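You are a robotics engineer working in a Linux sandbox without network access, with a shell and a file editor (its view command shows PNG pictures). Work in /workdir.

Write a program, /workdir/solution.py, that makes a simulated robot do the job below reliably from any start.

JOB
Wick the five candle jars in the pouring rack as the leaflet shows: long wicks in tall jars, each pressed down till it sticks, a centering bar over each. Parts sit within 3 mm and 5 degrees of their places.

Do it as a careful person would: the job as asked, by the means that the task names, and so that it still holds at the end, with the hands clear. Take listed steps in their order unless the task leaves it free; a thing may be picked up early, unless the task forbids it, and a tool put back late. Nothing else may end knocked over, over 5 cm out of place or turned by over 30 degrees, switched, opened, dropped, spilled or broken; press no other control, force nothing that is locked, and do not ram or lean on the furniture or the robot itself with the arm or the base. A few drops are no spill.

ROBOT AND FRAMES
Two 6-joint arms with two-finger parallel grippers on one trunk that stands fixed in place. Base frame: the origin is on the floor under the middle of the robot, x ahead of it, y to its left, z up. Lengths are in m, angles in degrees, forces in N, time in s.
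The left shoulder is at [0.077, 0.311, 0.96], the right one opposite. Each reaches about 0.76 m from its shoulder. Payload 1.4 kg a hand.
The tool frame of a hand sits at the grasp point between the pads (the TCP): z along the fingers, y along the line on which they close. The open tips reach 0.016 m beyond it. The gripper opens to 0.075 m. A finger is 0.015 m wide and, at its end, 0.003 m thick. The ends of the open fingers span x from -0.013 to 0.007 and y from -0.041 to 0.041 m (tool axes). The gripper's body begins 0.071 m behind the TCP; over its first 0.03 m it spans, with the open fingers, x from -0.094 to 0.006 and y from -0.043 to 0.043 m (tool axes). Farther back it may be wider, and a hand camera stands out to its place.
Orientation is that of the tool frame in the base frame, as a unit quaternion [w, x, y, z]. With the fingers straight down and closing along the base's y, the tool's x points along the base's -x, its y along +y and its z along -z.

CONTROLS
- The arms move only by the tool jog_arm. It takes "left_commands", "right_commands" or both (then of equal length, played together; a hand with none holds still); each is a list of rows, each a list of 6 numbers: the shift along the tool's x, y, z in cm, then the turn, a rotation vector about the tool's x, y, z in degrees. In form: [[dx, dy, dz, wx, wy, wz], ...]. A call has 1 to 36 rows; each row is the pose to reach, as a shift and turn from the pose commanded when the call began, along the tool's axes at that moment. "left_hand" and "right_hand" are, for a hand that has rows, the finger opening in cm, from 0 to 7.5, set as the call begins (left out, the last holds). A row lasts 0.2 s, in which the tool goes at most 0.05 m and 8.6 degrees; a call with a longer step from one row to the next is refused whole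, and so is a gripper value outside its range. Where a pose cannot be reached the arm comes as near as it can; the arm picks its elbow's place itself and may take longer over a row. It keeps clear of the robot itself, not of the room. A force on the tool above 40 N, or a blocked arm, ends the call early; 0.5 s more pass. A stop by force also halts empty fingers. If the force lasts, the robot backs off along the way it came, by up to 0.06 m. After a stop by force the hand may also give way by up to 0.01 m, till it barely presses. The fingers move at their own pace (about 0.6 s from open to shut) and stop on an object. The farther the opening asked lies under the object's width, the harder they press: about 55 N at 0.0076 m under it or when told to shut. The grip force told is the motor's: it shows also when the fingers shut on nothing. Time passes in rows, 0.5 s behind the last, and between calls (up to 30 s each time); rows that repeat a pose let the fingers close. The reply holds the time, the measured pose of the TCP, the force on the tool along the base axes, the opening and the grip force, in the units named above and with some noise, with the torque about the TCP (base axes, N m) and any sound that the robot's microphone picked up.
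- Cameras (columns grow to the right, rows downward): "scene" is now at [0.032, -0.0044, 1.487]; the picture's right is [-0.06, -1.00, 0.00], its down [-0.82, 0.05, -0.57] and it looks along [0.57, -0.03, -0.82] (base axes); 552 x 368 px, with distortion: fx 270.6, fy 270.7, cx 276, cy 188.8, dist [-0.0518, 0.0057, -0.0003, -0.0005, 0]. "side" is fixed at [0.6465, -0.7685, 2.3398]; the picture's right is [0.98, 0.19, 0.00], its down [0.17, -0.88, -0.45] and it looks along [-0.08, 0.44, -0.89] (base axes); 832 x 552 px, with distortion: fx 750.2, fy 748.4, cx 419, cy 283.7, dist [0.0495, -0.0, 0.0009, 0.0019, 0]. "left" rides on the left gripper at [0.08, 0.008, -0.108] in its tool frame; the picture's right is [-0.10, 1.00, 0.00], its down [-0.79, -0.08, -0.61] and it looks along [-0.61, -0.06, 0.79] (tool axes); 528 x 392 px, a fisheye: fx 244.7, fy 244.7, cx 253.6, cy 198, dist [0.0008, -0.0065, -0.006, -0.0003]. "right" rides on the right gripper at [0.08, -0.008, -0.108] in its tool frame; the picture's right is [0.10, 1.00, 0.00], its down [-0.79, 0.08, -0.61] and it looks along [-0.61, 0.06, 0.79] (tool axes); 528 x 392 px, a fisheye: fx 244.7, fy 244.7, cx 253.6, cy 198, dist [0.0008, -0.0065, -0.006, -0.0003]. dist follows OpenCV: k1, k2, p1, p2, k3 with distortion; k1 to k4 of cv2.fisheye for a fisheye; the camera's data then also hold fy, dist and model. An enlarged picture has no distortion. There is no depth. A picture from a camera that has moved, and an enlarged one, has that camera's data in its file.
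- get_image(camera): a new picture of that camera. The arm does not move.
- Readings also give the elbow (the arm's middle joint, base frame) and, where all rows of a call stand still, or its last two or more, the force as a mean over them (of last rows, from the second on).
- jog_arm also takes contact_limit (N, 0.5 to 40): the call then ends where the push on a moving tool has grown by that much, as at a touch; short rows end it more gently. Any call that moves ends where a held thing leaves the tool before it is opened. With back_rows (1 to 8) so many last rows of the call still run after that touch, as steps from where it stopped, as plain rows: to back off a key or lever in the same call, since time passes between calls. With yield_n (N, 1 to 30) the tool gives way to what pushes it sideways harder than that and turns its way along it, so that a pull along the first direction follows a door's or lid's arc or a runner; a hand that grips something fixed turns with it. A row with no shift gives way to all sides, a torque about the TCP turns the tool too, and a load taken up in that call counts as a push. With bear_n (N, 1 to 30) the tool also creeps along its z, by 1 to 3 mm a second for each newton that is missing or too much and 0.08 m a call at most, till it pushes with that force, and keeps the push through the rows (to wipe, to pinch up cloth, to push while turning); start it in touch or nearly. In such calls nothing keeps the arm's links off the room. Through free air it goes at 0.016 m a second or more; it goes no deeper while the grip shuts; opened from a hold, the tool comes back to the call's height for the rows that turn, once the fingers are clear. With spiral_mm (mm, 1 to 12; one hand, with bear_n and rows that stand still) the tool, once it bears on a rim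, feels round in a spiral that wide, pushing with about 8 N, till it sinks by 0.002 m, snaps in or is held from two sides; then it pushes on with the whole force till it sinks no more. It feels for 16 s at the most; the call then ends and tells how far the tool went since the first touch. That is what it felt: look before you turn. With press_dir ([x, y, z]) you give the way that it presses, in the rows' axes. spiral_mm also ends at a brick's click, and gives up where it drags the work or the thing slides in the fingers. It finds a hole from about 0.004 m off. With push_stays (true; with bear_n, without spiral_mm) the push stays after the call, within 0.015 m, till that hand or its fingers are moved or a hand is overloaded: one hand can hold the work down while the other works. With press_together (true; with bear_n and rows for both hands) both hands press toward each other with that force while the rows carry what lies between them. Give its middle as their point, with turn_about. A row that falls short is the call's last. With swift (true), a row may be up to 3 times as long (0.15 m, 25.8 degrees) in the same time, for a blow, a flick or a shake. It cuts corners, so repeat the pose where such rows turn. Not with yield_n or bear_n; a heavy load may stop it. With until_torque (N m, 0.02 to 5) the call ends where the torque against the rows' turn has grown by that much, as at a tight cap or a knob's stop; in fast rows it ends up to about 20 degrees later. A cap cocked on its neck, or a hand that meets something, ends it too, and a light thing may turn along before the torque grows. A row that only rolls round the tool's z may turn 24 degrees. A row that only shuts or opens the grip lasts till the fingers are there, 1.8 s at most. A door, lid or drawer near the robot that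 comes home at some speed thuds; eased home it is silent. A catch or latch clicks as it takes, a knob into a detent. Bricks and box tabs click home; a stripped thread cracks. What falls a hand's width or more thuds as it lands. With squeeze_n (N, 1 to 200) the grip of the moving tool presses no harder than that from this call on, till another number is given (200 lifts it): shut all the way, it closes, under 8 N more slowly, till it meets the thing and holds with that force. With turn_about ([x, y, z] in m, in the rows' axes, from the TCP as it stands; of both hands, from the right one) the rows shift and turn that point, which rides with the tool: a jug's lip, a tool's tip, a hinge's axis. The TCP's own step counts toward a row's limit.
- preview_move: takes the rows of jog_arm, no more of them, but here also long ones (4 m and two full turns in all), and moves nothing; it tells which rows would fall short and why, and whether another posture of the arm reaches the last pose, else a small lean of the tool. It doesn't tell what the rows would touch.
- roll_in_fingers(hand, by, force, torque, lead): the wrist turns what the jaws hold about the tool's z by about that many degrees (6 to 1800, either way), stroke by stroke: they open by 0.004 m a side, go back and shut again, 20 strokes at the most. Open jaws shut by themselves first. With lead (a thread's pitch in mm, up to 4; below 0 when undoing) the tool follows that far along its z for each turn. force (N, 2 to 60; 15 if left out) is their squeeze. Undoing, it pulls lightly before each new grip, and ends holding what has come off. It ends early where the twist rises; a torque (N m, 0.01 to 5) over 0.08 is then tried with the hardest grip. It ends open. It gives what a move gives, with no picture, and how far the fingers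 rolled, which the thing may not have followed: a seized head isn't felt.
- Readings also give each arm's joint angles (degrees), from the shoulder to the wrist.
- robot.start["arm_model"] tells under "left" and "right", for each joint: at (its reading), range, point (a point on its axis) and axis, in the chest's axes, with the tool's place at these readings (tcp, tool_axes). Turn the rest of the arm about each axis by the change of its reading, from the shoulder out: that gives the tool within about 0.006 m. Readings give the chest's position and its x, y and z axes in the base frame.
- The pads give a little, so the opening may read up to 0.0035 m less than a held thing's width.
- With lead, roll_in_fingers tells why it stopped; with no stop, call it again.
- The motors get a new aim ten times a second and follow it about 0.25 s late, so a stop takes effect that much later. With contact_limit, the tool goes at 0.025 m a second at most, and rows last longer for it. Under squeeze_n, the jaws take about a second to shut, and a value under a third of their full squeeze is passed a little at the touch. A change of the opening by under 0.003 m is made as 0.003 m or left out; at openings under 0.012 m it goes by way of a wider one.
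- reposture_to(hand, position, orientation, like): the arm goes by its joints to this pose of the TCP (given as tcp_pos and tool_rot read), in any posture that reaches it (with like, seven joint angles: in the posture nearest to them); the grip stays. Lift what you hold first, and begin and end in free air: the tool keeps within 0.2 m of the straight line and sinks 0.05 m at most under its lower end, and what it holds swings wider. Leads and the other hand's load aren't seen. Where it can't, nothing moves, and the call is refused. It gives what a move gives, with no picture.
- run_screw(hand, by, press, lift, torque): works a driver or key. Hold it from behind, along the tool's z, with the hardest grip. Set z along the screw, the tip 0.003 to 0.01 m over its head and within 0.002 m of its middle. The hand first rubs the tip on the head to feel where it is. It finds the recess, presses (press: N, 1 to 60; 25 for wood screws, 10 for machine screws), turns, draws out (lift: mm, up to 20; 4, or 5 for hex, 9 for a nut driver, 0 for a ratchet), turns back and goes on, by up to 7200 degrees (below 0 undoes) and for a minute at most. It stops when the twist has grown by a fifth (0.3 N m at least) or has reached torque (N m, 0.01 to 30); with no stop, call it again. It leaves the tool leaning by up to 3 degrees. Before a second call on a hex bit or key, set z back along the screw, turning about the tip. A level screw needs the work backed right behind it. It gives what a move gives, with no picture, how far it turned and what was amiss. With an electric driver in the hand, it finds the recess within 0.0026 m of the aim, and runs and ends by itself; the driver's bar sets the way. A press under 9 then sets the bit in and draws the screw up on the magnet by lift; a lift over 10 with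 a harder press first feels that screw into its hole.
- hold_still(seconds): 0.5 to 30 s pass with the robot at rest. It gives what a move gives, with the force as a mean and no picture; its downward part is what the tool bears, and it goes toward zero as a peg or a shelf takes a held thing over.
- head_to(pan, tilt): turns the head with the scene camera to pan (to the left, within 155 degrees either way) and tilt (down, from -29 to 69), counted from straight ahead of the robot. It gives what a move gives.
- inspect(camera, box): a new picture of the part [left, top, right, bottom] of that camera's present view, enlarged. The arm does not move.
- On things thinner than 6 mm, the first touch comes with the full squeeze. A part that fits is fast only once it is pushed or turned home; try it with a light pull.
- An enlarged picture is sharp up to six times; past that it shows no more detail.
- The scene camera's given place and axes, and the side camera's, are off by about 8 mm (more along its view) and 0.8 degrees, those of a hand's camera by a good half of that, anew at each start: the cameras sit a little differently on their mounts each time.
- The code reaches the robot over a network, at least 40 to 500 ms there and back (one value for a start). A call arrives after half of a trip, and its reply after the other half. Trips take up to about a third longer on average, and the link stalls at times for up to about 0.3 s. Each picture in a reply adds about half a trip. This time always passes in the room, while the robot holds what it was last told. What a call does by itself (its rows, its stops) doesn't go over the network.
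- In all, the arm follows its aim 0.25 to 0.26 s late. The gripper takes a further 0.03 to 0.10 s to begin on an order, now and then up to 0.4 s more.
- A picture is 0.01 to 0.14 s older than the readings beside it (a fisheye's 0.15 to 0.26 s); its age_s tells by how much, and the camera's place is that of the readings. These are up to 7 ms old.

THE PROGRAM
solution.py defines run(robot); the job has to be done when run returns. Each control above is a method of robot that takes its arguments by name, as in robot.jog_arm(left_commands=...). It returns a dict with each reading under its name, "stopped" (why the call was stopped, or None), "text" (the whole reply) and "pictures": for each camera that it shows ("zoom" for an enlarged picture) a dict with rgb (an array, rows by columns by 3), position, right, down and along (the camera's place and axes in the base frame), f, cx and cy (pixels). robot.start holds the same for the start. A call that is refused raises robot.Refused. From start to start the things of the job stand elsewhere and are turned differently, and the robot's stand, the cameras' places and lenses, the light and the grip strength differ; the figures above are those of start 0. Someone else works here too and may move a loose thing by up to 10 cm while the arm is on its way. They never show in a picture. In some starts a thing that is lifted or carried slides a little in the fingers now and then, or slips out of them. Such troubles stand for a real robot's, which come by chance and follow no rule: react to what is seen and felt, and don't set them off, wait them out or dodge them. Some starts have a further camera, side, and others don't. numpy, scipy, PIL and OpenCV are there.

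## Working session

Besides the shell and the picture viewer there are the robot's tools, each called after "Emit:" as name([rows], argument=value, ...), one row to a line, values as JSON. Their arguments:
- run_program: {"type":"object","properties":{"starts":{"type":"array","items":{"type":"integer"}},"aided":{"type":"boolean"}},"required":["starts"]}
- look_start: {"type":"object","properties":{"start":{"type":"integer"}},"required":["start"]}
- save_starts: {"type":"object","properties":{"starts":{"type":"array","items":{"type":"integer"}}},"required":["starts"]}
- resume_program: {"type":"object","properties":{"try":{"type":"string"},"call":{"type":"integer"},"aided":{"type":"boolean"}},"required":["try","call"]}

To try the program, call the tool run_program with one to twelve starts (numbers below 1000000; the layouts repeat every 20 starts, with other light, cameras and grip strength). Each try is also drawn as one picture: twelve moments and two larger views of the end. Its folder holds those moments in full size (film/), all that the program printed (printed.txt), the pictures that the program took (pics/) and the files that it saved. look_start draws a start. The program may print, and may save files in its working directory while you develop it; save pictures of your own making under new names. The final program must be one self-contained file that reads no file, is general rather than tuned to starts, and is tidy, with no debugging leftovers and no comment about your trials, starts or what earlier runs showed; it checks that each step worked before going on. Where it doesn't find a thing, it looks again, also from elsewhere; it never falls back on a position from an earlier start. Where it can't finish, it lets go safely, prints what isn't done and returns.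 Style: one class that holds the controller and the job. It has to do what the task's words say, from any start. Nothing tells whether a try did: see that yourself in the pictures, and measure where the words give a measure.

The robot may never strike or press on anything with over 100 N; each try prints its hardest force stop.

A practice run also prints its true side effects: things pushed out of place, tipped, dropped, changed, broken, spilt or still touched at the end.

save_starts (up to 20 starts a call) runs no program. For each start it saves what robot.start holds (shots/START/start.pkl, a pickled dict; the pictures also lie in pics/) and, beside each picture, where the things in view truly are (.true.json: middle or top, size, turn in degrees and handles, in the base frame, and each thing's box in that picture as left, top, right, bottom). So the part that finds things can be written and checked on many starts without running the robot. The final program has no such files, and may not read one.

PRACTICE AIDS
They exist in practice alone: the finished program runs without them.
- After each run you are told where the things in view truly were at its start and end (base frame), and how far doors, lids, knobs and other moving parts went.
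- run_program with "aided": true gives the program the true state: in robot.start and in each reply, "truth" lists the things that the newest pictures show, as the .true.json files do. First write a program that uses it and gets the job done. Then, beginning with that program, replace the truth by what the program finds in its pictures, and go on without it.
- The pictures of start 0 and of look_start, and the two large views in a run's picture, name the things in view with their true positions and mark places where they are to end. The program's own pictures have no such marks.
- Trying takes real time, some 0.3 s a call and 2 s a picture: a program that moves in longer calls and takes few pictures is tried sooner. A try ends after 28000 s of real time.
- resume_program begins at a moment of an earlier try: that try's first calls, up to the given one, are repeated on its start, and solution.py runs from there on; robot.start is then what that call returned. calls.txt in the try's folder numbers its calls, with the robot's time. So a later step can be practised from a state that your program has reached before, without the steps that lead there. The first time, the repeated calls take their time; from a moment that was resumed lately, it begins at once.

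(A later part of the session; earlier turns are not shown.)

```bash
cd /workdir && ls && ls dev src && wc -l src/*.py && cat dev/mk.sh && cat dev/log.py && cat src/a_head.py
```

```text
dev
main.py
pics
runs
shots
solution.py
src
start0
v
dev:
005_start1.pkl
005_start14.pkl
005_start9.pkl
base.py
cal.pkl
cmp.py
crops.py
dev_layouts.py
e1.py
e2.py
e3.py
ed.py
edit.py
f1.py
f2.py
f3.py
f4.py
f5.py
f6.py
fitc.py
g1.py
h1.py
h2.py
h3.py
h4.py
h5.py
kin.py
log.py
mk.sh
names.py
reach.py
sheet.py
t1.py
t10.py
t11.py
t12.py
t13.py
t14.py
t2.py
t3.py
t4.py
t5.py
t6.py
t7.py
t8.py
t9.py
tiles.py
vw.py
vx.py
vz.py

src:
a_head.py
b_vision.py
c_filter.py
d_track.py
e_move.py
f_find.py
g_plan.py
h_handle.py
i_job.py
   537 src/a_head.py
   148 src/b_vision.py
   311 src/c_filter.py
    65 src/d_track.py
   231 src/e_move.py
   293 src/f_find.py
   145 src/g_plan.py
   247 src/h_handle.py
   137 src/i_job.py
  2114 total
#!/bin/bash
# builds main.py from src; solution.py = main.py + optional dev hook
cd /workdir; cat src/[a-z]_*.py > main.py; if [ -n "$1" ]; then cat main.py "$@" > solution.py; fi
if [ -n "$1" ]; then python3 dev/names.py solution.py; fi

# ---- dev logging
import pickle, time, builtins, traceback, os
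np.set_printoptions(precision=2,suppress=True,linewidth=220)
_out=open('out.txt','w');_t0=time.time();_n=[0,0];os.makedirs('views',exist_ok=True);_cur=[None,[]]
def log(*a): builtins.print(*a,file=_out,flush=True)
def f1(v):return '('+' '.join(f'{x:.1f}' for x in v)+')'
def pstr(T): return f"{f1(T[:3,3]*1000)} t{tilt_of(T)/DEG:.1f} y{yaw_of(T)/DEG:.1f}"
def _flush():
    v,fits=_cur
    if v is not None:
        p=dict(v.picture);p['rgb']=cv2.imencode('.jpg',p['rgb'],[1,96,cv2.IMWRITE_JPEG_SAMPLING_FACTOR,cv2.IMWRITE_JPEG_SAMPLING_FACTOR_444])[1]
        pickle.dump(dict(pic=p,hand=v.hand,fits=fits,snap=v.snap,note=getattr(v,'note',None)),open(f'views/{v.n:04d}.pkl','wb'))
    _cur[:]=[None,[]]
def slim(f):return SimpleNamespace(pose=f.pose,camera=f.camera,points=f.points.astype(np.float32),support=f.support.astype(np.float32),quality=f.quality)
def wrap(name):
    def deco(f):
        old=getattr(CandleWicker,name);setattr(CandleWicker,name,lambda s,*a,**k:f(old,s,*a,**k))
    return deco
def snap(s):
    return dict(state=s.state.copy(),cov=s.covariance.astype(np.float32),parts=[(p.kind,p.size,p.pose,(p.parent if p.parent is None or isinstance(p.parent,str) else [i for i,q in enumerate(s.parts) if q is p.parent][0]),p.states,p.lost,p.play) for p in s.parts],arms={h:(a.reading,a.opening) for h,a in s.arms.items()})
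@wrap('new_view')
def _(old,s,hand,picture):
    _flush();v=old(s,hand,picture);_n[1]+=1;v.n=_n[1];v.snap=snap(s);_cur[0]=v;log(f"    view {v.n} {hand} f{picture['f']:.0f} grain {v.grain:.3f}");return v
@wrap('track')
def _(old,s,view,part,*a,**k):
    T=s.where(part);rec=[];m=s.match
    def mm(*x):
        f=m(*x);rec.append(f);return f
    s.match=mm
    try:r=old(s,view,part,*a,**k)
    finally:del s.match
    d=twist_between(T,s.where(part))
    for f in rec:
        if f is not None and view is _cur[0]:_cur[1].append((part.kind,part.size,slim(f)))
    if r is not None or part.parent is not None:log(f"      {part.name}: {r}",' '.join('-' if f is None else f'q{f.quality:.2f}/s{f.strain:.0f}/v{f.share:.2f}' for f in rec),'d',f1(d[:3]*1000),f1(d[3:]/DEG),'now',pstr(s.where(part)))
    return r
@wrap('jog')
def _(old,s,hand,commands,**k):
    r=old(s,hand,commands,**k);a=s.arms[hand];d=twist_between(commands[-1],a.reading);R=s.reply
    log(f"    jog {hand} n{len(commands)} {k or ''} t{R['clock']:.0f} at",f1(s.where(hand)[:3,3]*1000),'lag',f1(d[:3]*1000),f1(d[3:]/DEG),'F',f1(R[hand+'_contact_force']),'w',R[hand+'_width'],r or '')
    extra=[l for l in R['text'].split('\n') if l.strip() and not l.startswith(('clock','left','right','chest','head'))]
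    if extra:log('       TEXT',' | '.join(extra)[:400])
    return r
@wrap('steer')
def _(old,s,hand,tool,*a,**k):
    r=old(s,hand,tool,*a,**k);d=twist_between(tool,s.where(hand));log('      err',f1(d[:3]*1000),f1(d[3:]/DEG),'push',*a[:1],'trim',f1(s.arms[hand].trim[:3]*1000));return r
for _name in('travel','park','pick','release','put_down','insert','post_watch','study_rack'):
    def _mk(name):
        @wrap(name)
        def _(old,s,*a,**k):
            log(f"  {name}",*[x if isinstance(x,(str,int)) else getattr(x,'name','') for x in a],f'[{time.time()-_t0:.0f}s]');return old(s,*a,**k)
    _mk(_name)
def arms_report(s):
    for h in HANDS:x=s.state[s.arms[h].states];log(h,x[:10]/DEG,x[10:13]/MM,x[13:16]/DEG,x[TIP]/MM,x[MOUNT]*np.repeat([1000,57.3],3))
class Proxy:
    def __init__(s,r):s._r=r;s.start=r.start;s.Refused=r.Refused;s.n=0
    def __getattr__(s,k):
        f=getattr(s._r,k)
        def g(*a,**kw):
            s.n+=1;r=f(*a,**kw)
            if r.get('truth') and r.get('pictures'):s.truth=r['truth']
            return r
        return g
def checkpoint(s,tag,**extra):
    r=s.robot;s.robot=None;rep=s.reply;s.reply={k:v for k,v in rep.items() if k not in('pictures','truth')}
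    pickle.dump((s.__dict__,extra,r.n),open(f'ck_{tag}.pkl','wb'));s.robot=r;s.reply=rep;log('CHECKPOINT',tag,'call',r.n)
def restore(robot,path):
    d,extra,n=pickle.load(open(path,'rb'));s=CandleWicker.__new__(CandleWicker);s.__dict__.update(d);s.robot=Proxy(robot);s.robot.n=n;return s,extra
@wrap('look_over')
def _(old,s,hand,middle,*a):
    v=old(s,hand,middle,*a);log('  look_over',hand,f1(middle*1000),'none' if v is None else '')
    if v is not None:v.note=middle
    return v
@wrap('enter')
def _(old,s,hand,fit,belief):
    p=old(s,hand,fit,belief);log('    ENTER',p.name,f'{belief:.2f}',pstr(s.where(p)));_cur[1].append((p.kind,p.size,slim(fit)));return p
@wrap('find_rack')
def _(old,s,*a):
    r=old(s,*a);log('    FIND_RACK',r,r and pstr(s.where(s.rack)),f'[{time.time()-_t0:.0f}s]');return r
@wrap('find_board')
def _(old,s,*a):
    r=old(s,*a);log('    FIND_BOARD',r,getattr(s,'board_score',0),r and pstr(s.where(s.board)),f'[{time.time()-_t0:.0f}s]');return r
@wrap('absorb')
def _(old,s,hand,item,fit):
    if isinstance(item,str):log('    fingers',f'q{fit.quality:.2f}');_cur[1].append(('fingers',None,slim(fit)))
    return old(s,hand,item,fit)
def part_of(t):
    n=t['name'];kind=n.split()[-1];size={'short':'short','tall':'tall','long':'tall'}.get(n.split()[0]);p=new_part(kind,size)
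    return p,level_frame([*t['centre'][:2],round(t['foot_top_z'][0]/.011-.18)*.011+.002],t['yaw']*DEG)
"""Wick five candle jars in the pouring rack: jars, then wicks, then centering bars.

One Kalman filter holds the reading errors of both arms, the mounts of the hand
cameras and the pose of every part. It is fed by fitting edge models of the parts
to enlarged hand-camera pictures. The filter's world frame is the base frame,
shifted so that the top of the work board lies exactly at z = BOARD.
"""
import copy
import itertools
import time
from collections import Counter
from types import SimpleNamespace

import cv2
import numpy as np
from scipy.ndimage import gaussian_filter1d
from scipy.spatial import ConvexHull, cKDTree
from scipy.spatial.transform import Rotation

HANDS = ("left", "right")
OTHER = {"left": "right", "right": "left"}
JOINTS = [0, 1, 3, 4, 5, 6]             # the six joints among the seven readings
UP = np.array([0.0, 0.0, 1.0])
MM = 0.001
DEG = np.pi / 180

# Sizes (m). Each part's origin is the middle of its foot (the board's, of its top), z up.
BOARD, BOARD_THICKNESS, BOARD_HALF = 0.75, 0.011, (0.168, 0.378)
TABLE = BOARD - BOARD_THICKNESS
RACK_HALF = (0.195, 0.039)
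RACK_PLATE, RACK_PITCH, RING_TOP = 0.008, 0.078, 0.02
RING_OUTER, RING_MOUTH, RING_INNER, RING_INNER_TOP = 0.0329, 0.0274, 0.0255, 0.018
JAR_RADIUS, JAR_WALL, JAR_FLOOR = 0.025, 0.0031, 0.009
RING_BEVEL, LIP_BEVEL, BASE_BEVEL, TIP_BEVEL = 0.0007, 0.0013, 0.002, 0.0008
RECESS_MOUTH, RECESS_RADIUS, RECESS_FLOOR = 0.0124, 0.0094, 0.006       # takes the wick's tab
JAR_HEIGHT = {"short": 0.048, "tall": 0.066}
JAR_WEIGHT = {"short": 1.0, "tall": 1.2}                                # N
WICK_HEIGHT = {"short": 0.074, "tall": 0.092}
WICK_RADIUS, TAB_RADIUS, TAB_THICKNESS = 0.0015, 0.009, 0.001
COLLAR_RADIUS, COLLAR_FOOT, COLLAR_TOP = 0.0026, 0.003, 0.006
BAR_HALF = (0.033, 0.008)
BAR_UNDERSIDE, BAR_TOP, BAR_HOLE, BAR_BEVEL = 0.005, 0.013, 0.00225, 0.00015
FOOT_INNER, FOOT_CHAMFER = 0.0259, 0.0014
KINDS = ("jar", "wick", "bar")          # in the order of the leaflet's steps
LEAFLET_ORDER = ("short", "tall", "short", "tall", "short")     # of the jars along the rack
STATION_ORDER = (0, 2, 4, 1, 3)         # low jars first: that leaves the hand most room
STAND_FRONT, STAND_TOP, SHOULDER_RADIUS = 0.168, 0.83, 0.06     # the robot's own body

# The range of each thing's colour, as the logarithm of red over blue.
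WARMTH = {"rack": (-0.25, 0.18), "board": (0.22, 0.75), "tall jar": (-1.1, -0.18), "short jar": (0.09, 0.42),
          "wick": (-0.25, 0.24), "bar": (0.58, 1.4)}
FAIR_FIT, SURE_FIT = 0.5, 0.75          # shares of a model's edges found in a picture
NUDGE, SLIDE = (2.5 * MM, 3 * DEG), (6 * MM, 10 * DEG)   # how far a part may move unnoticed
LENS_FIELD = np.array([205, 185])       # pixels about a hand camera's axis that are worth enlarging
OPEN_BY = 0.014                         # the open fingers' room around a part
PICK_RISE = 0.045                       # how far above a grip the hand waits and looks
LEAST_BEND = 18 * DEG                   # of an elbow
PRESS_FORCES = np.arange(4, 33, 4)      # N, raised till a wick sticks
PATIENCE = 7                            # failed tries at one step of the job
STOP_COST = 2.5                         # of putting a part down on the way

# A finger in the tool frame, its pad at y = 0: the edges that its hand's camera sees, and
# sections (z, x of its back, thickness) from the tip to the root.
FINGER_OUTER_EDGE = np.array([(5.44, 2.83, 15), (5.71, 7.69, -13.3), (5.73, 22.55, -49)]) * MM
FINGER_BACK_EDGE = np.array([(-17.85, 0.06, 0), (-45.1, 1.88, -30)]) * MM
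FINGER_TIP_EDGE = np.array([(4.25, 0.6, 16), (4.25, 1.4, 16)]) * MM
FINGER_SECTIONS = np.array([(16.3, -4, 3), (-13.3, -31, 8), (-34, -51, 17), (-49, -88, 23),
                            (-73, -94, 24)]) * MM

# An arm's share of the filter's state, and how well each entry is known at first.
OFFSET, SAG, BASE, TIP, MOUNT, PLAY = (slice(0, 6), slice(6, 10), slice(10, 16),
                                       slice(16, 19), slice(19, 25), slice(25, 31))
PLAY_SPREAD = np.array([0.5 * MM] * 3 + [0.1 * DEG] * 3)
ARM_SPREAD = np.r_[np.array([1, 1.2, 1.2, 3, 2.5, 3]) * DEG, np.array([0.8, 1.0, 1.6, 2]) * DEG,
                   [12 * MM] * 3, [0.3 * DEG] * 3, [0.6 * MM] * 3,
                   [4.5 * MM] * 3, [0.5 * DEG] * 3, PLAY_SPREAD]
STIFFNESS = np.array([80, 80, 80, 12, 10, 10])          # of the joints, N m per radian
USUAL_SAG = np.array([2.3, -2.0, 5.5, 6.5]) * DEG       # per metre of lever


# ---------------------------------------------------------------- geometry

def unit(v):
    return v / np.maximum(np.linalg.norm(v, axis=-1, keepdims=True), 1e-12)


def turn(vector):
    """The rotation matrix of a rotation vector."""
    return cv2.Rodrigues(np.asarray(vector, float))[0]


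def frame(position=(0, 0, 0), rotation=None):
    pose = np.eye(4)
    pose[:3, 3] = position
    if rotation is not None:
        pose[:3, :3] = rotation
    return pose


def inverse(pose):
    return frame(-pose[:3, :3].T @ pose[:3, 3], pose[:3, :3].T)


def carry(pose, points):
    return np.asarray(points) @ pose[..., :3, :3].swapaxes(-1, -2) + pose[..., None, :3, 3].squeeze(
        -2 if pose.ndim == 2 else ())


def nudged(pose, twist):
    """A pose shifted, and turned about its own origin, along its parent's axes."""
    return frame(pose[:3, 3] + twist[:3], turn(twist[3:]) @ pose[:3, :3])


def shifted(poses, shift):
    poses = poses.copy()
    poses[..., :3, 3] += shift
    return poses


def twist_between(start, end):
    rotation = Rotation.from_matrix(end[:3, :3] @ start[:3, :3].T)
    return np.r_[end[:3, 3] - start[:3, 3], rotation.as_rotvec()]


def between(start, end, shift, angle):
    """Poses on the straight way from start to end, in steps no longer than given."""
    twist = twist_between(start, end)
    count = int(max(np.linalg.norm(twist[:3]) / shift, np.linalg.norm(twist[3:]) / angle)) + 1
    return [nudged(start, twist * step / count) for step in range(1, count + 1)]


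def capped(vector, length):
    return vector * min(1, length / max(np.linalg.norm(vector), 1e-12))


def lever(arm):
    """Maps a twist about one point to the same motion about a point `arm` away."""
    matrix = np.eye(6)
    matrix[:3, 3:] = np.cross(np.eye(3), arm).T
    return matrix


def twice(rotation):
    return np.kron(np.eye(2), rotation)


def tilt_of(pose):
    return np.arccos(np.clip(pose[2, 2], -1, 1))


def yaw_of(pose):
    return np.arctan2(pose[1, 0], pose[0, 0])


def level_frame(position, yaw=0.0):
    return frame(position, turn(UP * yaw))


def tool_frame(position, heading, lean):
    """Fingers down, the camera looking along `heading`, the tips leaning that way by `lean`."""
    return frame(position, turn(UP * heading) @ turn([0, np.pi - lean, 0]))


def way_out(tool):
    """The direction nearest to up in which open fingers slide off what lies between them."""
    return unit(UP - tool[:3, 1] * tool[2, 1])


def extent(twist):
    """How far a twist shifts, and how far it turns."""
    return np.linalg.norm(twist.reshape(2, 3), axis=1)


def convex(corners):
    """A convex solid as its corners and bounding planes."""
    corners = np.array(corners, float)
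    return corners, np.unique(ConvexHull(corners).equations.round(6), axis=0)


def block(xs, ys, zs):
    return convex(list(itertools.product(xs, ys, zs)))


def finger(side):
    return [convex([(x, side * y, z) for z, back, thickness in pair
                    for x in (back, 0.006) for y in (0, thickness)])
            for pair in zip(FINGER_SECTIONS, FINGER_SECTIONS[1:])]


FINGERS = {side: finger(side) for side in (-1, 1)}
PALM = [block((-0.094, 0.006), (-0.05, 0.05), (-0.101, -0.071)),
        block((-0.094, -0.010), (-0.036, 0.036), (-0.27, -0.101))]
CAMERA_BODY = [block((0.072, 0.106), (-0.022, 0.022), (-0.134, -0.100)),
               block((-0.02, 0.08), (-0.014, 0.014), (-0.126, -0.108))]
BAR_BODY = block((-BAR_HALF[0], BAR_HALF[0]), (-BAR_HALF[1], BAR_HALF[1]), (BAR_UNDERSIDE, BAR_TOP))
BOARD_BODY = block((-BOARD_HALF[0], BOARD_HALF[0]), (-BOARD_HALF[1], BOARD_HALF[1]),
                   (-BOARD_THICKNESS, 0))
# Balls (x, y, z, radius) in the tool frame that cover a hand.
HAND_BALLS = np.array([(-0.01, 0, -0.015, 0.05), (-0.044, 0, -0.085, 0.08), (0.03, 0, -0.117, 0.03),
                       (0.09, 0, -0.117, 0.035), (-0.044, 0, -0.17, 0.055)])


def hand_solids(opening, camera=True):
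    """The hand as (solid, its shift in the tool frame)."""
    solids = [(solid, np.array([0, side * opening / 2, 0]))
              for side in (-1, 1) for solid in FINGERS[side]]
    return solids + [(solid, np.zeros(3)) for solid in PALM + (CAMERA_BODY if camera else [])]


def hand_gaps(tools, opening, points, most=0.02):
< truncated lines 387-418 >
... tube."""
    ray = points - eye
    rise = np.where(np.abs(ray[:, 2]) < 1e-9, 1e-9, ray[:, 2])
    ends = np.sort([(low - eye[2]) / rise, (high - eye[2]) / rise], axis=0)
    enter, leave = np.maximum(ends[0], 0), np.minimum(ends[1], 1)
    flat = ray[:, :2]
    nearest = np.clip(-(flat @ eye[:2]) / np.maximum((flat ** 2).sum(1), 1e-12), enter, leave)
    near, first, last = (np.linalg.norm(eye[:2] + t[:, None] * flat, axis=1)
                         for t in (nearest, enter, leave))
    return (enter < leave) & (near < outer) & (np.maximum(first, last) > inner)


def hidden_by_part(part, eye, points, own):
    """Which points (in the part's frame) the part hides; `own` for points on its own edges."""
    grow = -0.9 * MM if own else 0.7 * MM
    if part.kind == "jar":
        top = part.height + (-0.6 * MM if own else grow)
        return (hidden_by_tube(eye, points, JAR_RADIUS - JAR_WALL - grow, JAR_RADIUS + grow, MM, top)
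                | hidden_by_tube(eye, points, -1, JAR_RADIUS + grow, MM, RECESS_FLOOR - MM))
    if part.kind == "wick":
        return hidden_by_tube(eye, points, -1, WICK_RADIUS + grow, 0, part.height + grow)
    if part.kind == "bar":
        return hidden_by_solid(eye, points, BAR_BODY[1], -0.3 * MM if own else grow)
    if part.kind == "board":
        return hidden_by_solid(eye, points, BOARD_BODY[1], -3 * MM)
    walls = ((RING_INNER, RING_INNER_TOP), (RING_MOUTH, RING_TOP))
    return np.any([hidden_by_tube(eye - seat, points - seat, inner - grow, RING_OUTER + grow, MM, top + grow / 2)
                   for seat in map(ring_seat, range(5)) for inner, top in walls], axis=0)


def ring_seat(index):
    return np.array([(index - 2) * RACK_PITCH, 0, 0])


# ---------------------------------------------------------------- edge models
# A row is a point, its tangent, the radius of the rounding whose outline is seen
# there, and two directions: the edge shows if the eye lies towards either of them.

def circle_edge(radius, z, count, rounding=0.0, outward=0.0, upward=1.0, middle=(0, 0, 0)):
    angle = (np.arange(count) + 0.5) * 2 * np.pi / count
    radial = np.c_[np.cos(angle), np.sin(angle), 0 * angle]
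    facing = outward * radial + upward * UP
    return np.c_[middle + radius * radial + z * UP, np.cross(UP, radial),
                 np.full(count, rounding), facing, facing]


def line_edge(start, end, count, rounding=0.0, faces=((0, 0, 0), (0, 0, 0))):
    start, end = np.array(start, float), np.array(end, float)
    points = start + np.outer((np.arange(count) + 0.5) / count, end - start)
    return np.c_[points, np.tile(np.r_[unit(end - start), rounding, faces[0], faces[1]], (count, 1))]


def rod_edges(radius, low, high, count):
    return [line_edge(UP * low, UP * high, count, side * radius) for side in (-1, 1)]


def block_edges(low, high, spacing):
    low, high, axes, edges = np.array(low), np.array(high), np.eye(3), []
    for a, b, c in ((0, 1, 2), (1, 2, 0), (2, 0, 1)):
        for i, j in itertools.product((0, 1), repeat=2):
            start = low + (high - low) * (axes[b] * i + axes[c] * j)
            length = high[a] - low[a]
            edges.append(line_edge(start, start + axes[a] * length, max(2, round(length / spacing)),
                                   faces=(axes[b] * (2 * i - 1), axes[c] * (2 * j - 1))))
    return edges


def rack_edges():
    edges = block_edges((-RACK_HALF[0], -RACK_HALF[1], 0), (*RACK_HALF, RACK_PLATE), 0.012)
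    edges = [edge for edge in edges if edge[0, 2] > RACK_PLATE - 1e-6]
    for seat in map(ring_seat, range(5)):
        edges += [circle_edge(RING_OUTER - RING_BEVEL, RING_TOP - RING_BEVEL, 44, -RING_BEVEL, middle=seat),
                  circle_edge(RING_MOUTH, RING_TOP, 24, middle=seat),
                  circle_edge(RING_INNER, RING_INNER_TOP, 44, outward=-1, upward=1, middle=seat),
                  circle_edge(RING_INNER, RACK_PLATE, 24, outward=-1, upward=-0.25, middle=seat)]
    return edges


def board_edges():
    return block_edges(BOARD_BODY[0].min(0), BOARD_BODY[0].max(0), 0.006)


def jar_edges(height):
    inner, lip, foot = JAR_RADIUS - JAR_WALL, LIP_BEVEL, BASE_BEVEL
    return [circle_edge(JAR_RADIUS - lip, height - lip, 80, -lip, outward=-1, upward=0.1),
            circle_edge(inner + lip, height - lip, 80, lip, outward=1, upward=0.1),
            circle_edge(inner, JAR_FLOOR, 36, outward=-1, upward=0),
            circle_edge(RECESS_MOUTH, JAR_FLOOR, 24),
            circle_edge(RECESS_RADIUS, RECESS_FLOOR, 16),
            circle_edge(JAR_RADIUS - foot, foot, 40, -foot, outward=1, upward=0),
            circle_edge(JAR_RADIUS - foot, foot, 40, foot, outward=-1, upward=-0.1),
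            *rod_edges(JAR_RADIUS, 0.002, height - 0.002, 14)]


def wick_edges(height):
    return [circle_edge(TAB_RADIUS, TAB_THICKNESS, 48, outward=-1, upward=0),
            circle_edge(TAB_RADIUS, TAB_THICKNESS / 2, 48, outward=1, upward=0),
            circle_edge(WICK_RADIUS - TIP_BEVEL, height - TIP_BEVEL, 20, -TIP_BEVEL, outward=-1, upward=0),
            *rod_edges(COLLAR_RADIUS, COLLAR_FOOT, COLLAR_TOP, 3),
            *rod_edges(WICK_RADIUS, COLLAR_TOP + 0.002, height - 0.001, round(height / 0.003))]


def bar_edges():
    (length, width), cut = BAR_HALF, FOOT_CHAMFER
    edges = block_edges(np.array([-length, -width, BAR_UNDERSIDE]) + BAR_BEVEL,
                        np.array([length, width, BAR_TOP]) - BAR_BEVEL, 0.0025)
    for low, high in ((-length, -FOOT_INNER), (FOOT_INNER, length)):
        sides = block_edges((low, -width, cut), (high, width, BAR_UNDERSIDE), 0.0018)
        sole = block_edges((low + cut, cut - width, 0), (high - cut, width - cut, cut), 0.0025)
        edges += [edge for edge in sides if edge[0, 2] < BAR_UNDERSIDE - 1e-6]
        edges += [np.c_[edge[:, :7], np.tile(-UP, (len(edge), 2))] for edge in sole if edge[0, 2] < 1e-6]
    return edges + [circle_edge(BAR_HOLE, BAR_TOP, 20),
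                    circle_edge(BAR_HOLE, BAR_UNDERSIDE, 20, upward=-1)]


def numbered(edges):
    """Edges as one table, each row ending in the number of its edge."""
    return np.vstack([np.c_[edge, np.full(len(edge), number)] for number, edge in enumerate(edges)])


RING_ZONE = circle_edge(RING_OUTER + 0.012, 0, 12)[:, :3]


def finger_edges(opening):
    edges = []
    for side in (-1, 1):
        for line, count in ((FINGER_OUTER_EDGE, 20), (FINGER_BACK_EDGE, 16), (FINGER_TIP_EDGE, 3)):
            line = (line + [0, opening / 2, 0]) * [1, side, 1]
            edges += [line_edge(start + 0.08 * (end - start), end - 0.08 * (end - start), count)
                      for start, end in zip(line, line[1:])]
    return edges


def outline(edges, eye):
    """Where the edges are seen from `eye`, and which of them face it."""
    middle, tangent, rounding = edges[:, :3], edges[:, 3:6], edges[:, 6:7]
    sight = middle - eye
    facing = np.minimum((sight * edges[:, 7:10]).sum(1), (sight * edges[:, 10:13]).sum(1)) <= 0
    across = sight - tangent * (sight * tangent).sum(1, keepdims=True)
    sine = np.minimum(np.abs(rounding) / np.linalg.norm(across, axis=1, keepdims=True), 0.99)
    across = unit(across)
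    points = (middle + rounding * np.sqrt(1 - sine ** 2) * np.cross(tangent, across)
              - np.abs(rounding) * sine * across)
    return points, facing


def surface_points(kind, height):
    """Points on a part's surface, for keeping clear of it."""
    if kind == "jar":
        rings = [circle_edge(JAR_RADIUS, z, 24) for z in np.linspace(0, height, 6)]
    elif kind == "wick":
        rings = [circle_edge(TAB_RADIUS, 0, 8), line_edge((0, 0, 0), UP * (height + 0.003), 16)]
    elif kind == "bar":
        rings = block_edges((-BAR_HALF[0], -BAR_HALF[1], 0), (*BAR_HALF, BAR_TOP), 0.008)
    elif kind == "board":
        rings = [edge for edge in board_edges() if edge[0, 2] > -1e-6]
    else:
        rings = [circle_edge(RING_OUTER, height, 24, middle=ring_seat(k)) for k in range(5)]
        rings += block_edges((-RACK_HALF[0], -RACK_HALF[1], 0), (*RACK_HALF, RACK_PLATE), 0.015)
    return np.vstack(rings)[:, :3]


def colour_points(kind, height):
    """Points at which a part shows its own colour from any side."""
    if kind == "jar":
        return np.vstack([circle_edge(0.016, z, 4)[:, :3] for z in np.linspace(0.008, height - 0.005, 3)])
    if kind == "wick":
        return circle_edge(0.006, TAB_THICKNESS, 8)[:, :3]
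    (length, width), z = {"bar": (BAR_HALF, 0.009), "rack": (RACK_HALF, RACK_PLATE), "board": (BOARD_HALF, 0)}[kind]
    return np.array([(x * length, y * width, z) for x in np.linspace(-0.85, 0.85, 6) for y in (-0.5, 0.5)])


def name_of(kind, size):
    return f"{size} {kind}" if kind in ("jar", "wick") else kind


def new_part(kind, size=None):
    height = {"jar": JAR_HEIGHT.get(size), "wick": WICK_HEIGHT.get(size),
              "bar": BAR_TOP, "rack": RING_TOP, "board": 0.0}[kind]
    edges = {"jar": lambda: jar_edges(height), "wick": lambda: wick_edges(height),
             "bar": bar_edges, "rack": rack_edges, "board": board_edges}[kind]()
    name = name_of(kind, size)
    part = SimpleNamespace(kind=kind, size=size, name=name, height=height, edges=numbered(edges),
                           skin=surface_points(kind, height), swatch=colour_points(kind, height),
                           warmth=WARMTH.get(name) or WARMTH[kind], round=kind in ("jar", "wick"),
                           weight=JAR_WEIGHT[size] if kind == "jar" else 0.0)
    part.grips = grips(part) if kind in KINDS else []
    return part


def symmetries(part):
    """Turns about a part's axis that leave it looking the same."""
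    count = 2 if part.kind == "bar" else 24
    return np.array([level_frame((0, 0, 0), 2 * np.pi * k / count) for k in range(count)])


def nearest_spin(part, pose):
    """The turn about its axis, of those that leave a part looking the same, that is nearest to a pose's."""
    yaw = yaw_of(pose)
    return level_frame((0, 0, 0), yaw if part.round else np.pi * round(yaw / np.pi))


def attitudes(kind, fallen):
    """The ways in which a part may stand, or lie if `fallen`: rolls about its x axis and yaws to try."""
    standing, lying = {
        "jar": ([(0, [0]), (18, range(0, 360, 36))], [(90, range(0, 360, 15)), (180, [0])]),
        "wick": ([(0, [0])], [(96, range(0, 360, 4))]),
        "bar": ([(0, range(0, 180, 6)), (180, range(0, 180, 6))], [(90, range(0, 360, 6))])}[kind]
    return standing + lying * fallen


def resting(part, attitude, spot):
    """The pose of a part, turned as `attitude`, that lies on a level top with its middle over `spot`."""
    lowest = (part.skin @ attitude.T)[:, 2].min()
    return frame(spot - UP * lowest - attitude[:, 2] * [1, 1, 0] * part.height / 2, attitude)


def grips(part):
    """Ways to hold a part: the tool's pose in the part's frame, the width held and a cost."""
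    if part.kind == "jar":
        spots = [(UP * (part.height - depth), 0, 2 * JAR_RADIUS, 0.004, cost)
                 for depth, cost in ((0.014, 0), (0.008, 0.5))]
    elif part.kind == "wick":
        spots = [(UP * (part.height - depth), 0, 2 * WICK_RADIUS, along, cost)
                 for depth, along, cost in ((0.011, 0.005, 0), (0.012, 0.0135, 1.5), (0.03, 0.013, 2))]
    else:
        middle = (BAR_UNDERSIDE + BAR_TOP) / 2
        spots = [((x, 0, middle), heading, width, along, cost + extra)
                 for x, heading, width, cost in ((0, 0, 2 * BAR_HALF[1], 0), (-0.013, 0, 2 * BAR_HALF[1], 0.8),
                                                 (0.013, 0, 2 * BAR_HALF[1], 0.8),
                                                 (0, np.pi / 2, 2 * BAR_HALF[0], 0.4))
                 for along, extra in ((0.0100, 0), (0.0125, 0.3), (0.0145, 0.8))]
    ways = []
    for point, heading, width, along, cost in spots:
        pad = frame([(0.016 - along) / 3, 0, -along])
        tools = np.array([tool_frame(point, heading, lean) @ pad
                          for lean in np.arange(-180, 180, 5) * DEG])
        tools = tools[hand_gaps(tools, width + 0.012, part.skin) > 0.004]
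        ways.append(SimpleNamespace(tools=tools, width=width, cost=cost))
    return ways


# ---------------------------------------------------------------- arm kinematics

def arm_geometry(start, hand):
    """The joints' axes in the base frame, with the arm stretched ahead at right angles."""
    model = start["arm_model"][hand]
    chest = frame(start["chest position"], np.array(start["chest axes"]).T)
    tool = frame(model["tcp"], Rotation.from_matrix(np.array(model["tool_axes"]).T).as_matrix())
    arm = SimpleNamespace(zero=np.radians(model["at"])[JOINTS], tool=chest @ tool,
                          limits=np.radians(model["range"])[JOINTS],
                          points=carry(chest, np.array(model["point"])[JOINTS]),
                          axes=unit(np.array(model["axis"])[JOINTS] @ chest[:3, :3].T))
    zero = np.radians([0, 0, 90, 0, 90, 0])
    arm.tool, arm.points, arm.axes = forward(arm, zero)
    arm.zero = zero
    return arm


def forward(arm, joints):
    """The tool's pose, and a point and the direction of each joint's axis."""
    moved, points, axes = np.eye(4), [], []
    for point, axis, angle in zip(arm.points, arm.axes, joints - arm.zero):
        points.append(carry(moved, point))
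        axes.append(moved[:3, :3] @ axis)
        rotation = turn(axis * angle)
        moved = moved @ frame(point - rotation @ point, rotation)
    return moved @ arm.tool, np.array(points), np.array(axes)


def backward(arm, poses):
    """Joint angles (elbow up) for a stack of tool poses, and how far the elbow is bent."""
    points = arm.points
    wrist_home = np.array([points[4, 0], points[0, 1], points[5, 2]])
    wrist = poses[:, :3, :3] @ carry(inverse(arm.tool), wrist_home) + poses[:, :3, 3]
    swing = np.arctan2(wrist[:, 1] - points[0, 1], wrist[:, 0] - points[0, 0])
    unswing = Rotation.from_rotvec(-np.outer(swing, UP)).as_matrix()
    change = unswing @ poses[:, :3, :3] @ arm.tool[:3, :3].T
    pitch = np.arctan2(-change[:, 2, 0], change[:, 0, 0])
    pitch = np.where(pitch < -np.pi / 2, pitch + 2 * np.pi, pitch)
    side = np.arcsin(np.clip(change[:, 1, 0], -1, 1))
    roll = np.arctan2(-change[:, 1, 2], change[:, 1, 1])
    flat = points[:, 0] + 1j * points[:, 2]
    upper, lower = flat[2] - flat[1], flat[3] - flat[2]
    radius = np.hypot(*(wrist[:, :2] - points[0, :2]).T)
    span = (points[0, 0] + radius + 1j * wrist[:, 2] - flat[1]
            - (wrist_home[0] + 1j * wrist_home[2] - flat[3]) * np.exp(-1j * pitch))
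    cosine = (abs(span) ** 2 - abs(upper) ** 2 - abs(lower) ** 2) / (2 * abs(upper) * abs(lower))
    bend = np.arccos(np.clip(cosine, -1, 1))
    elbow = np.maximum(bend, LEAST_BEND) + np.angle(lower / upper)
    shoulder = np.angle((upper + lower * np.exp(-1j * elbow)) / span)
    signs = np.sign(arm.axes[range(6), [2, 1, 1, 1, 2, 0]])
    joints = arm.zero + signs * np.c_[swing, shoulder, elbow, pitch - shoulder - elbow, side, roll]
    return joints, bend
```

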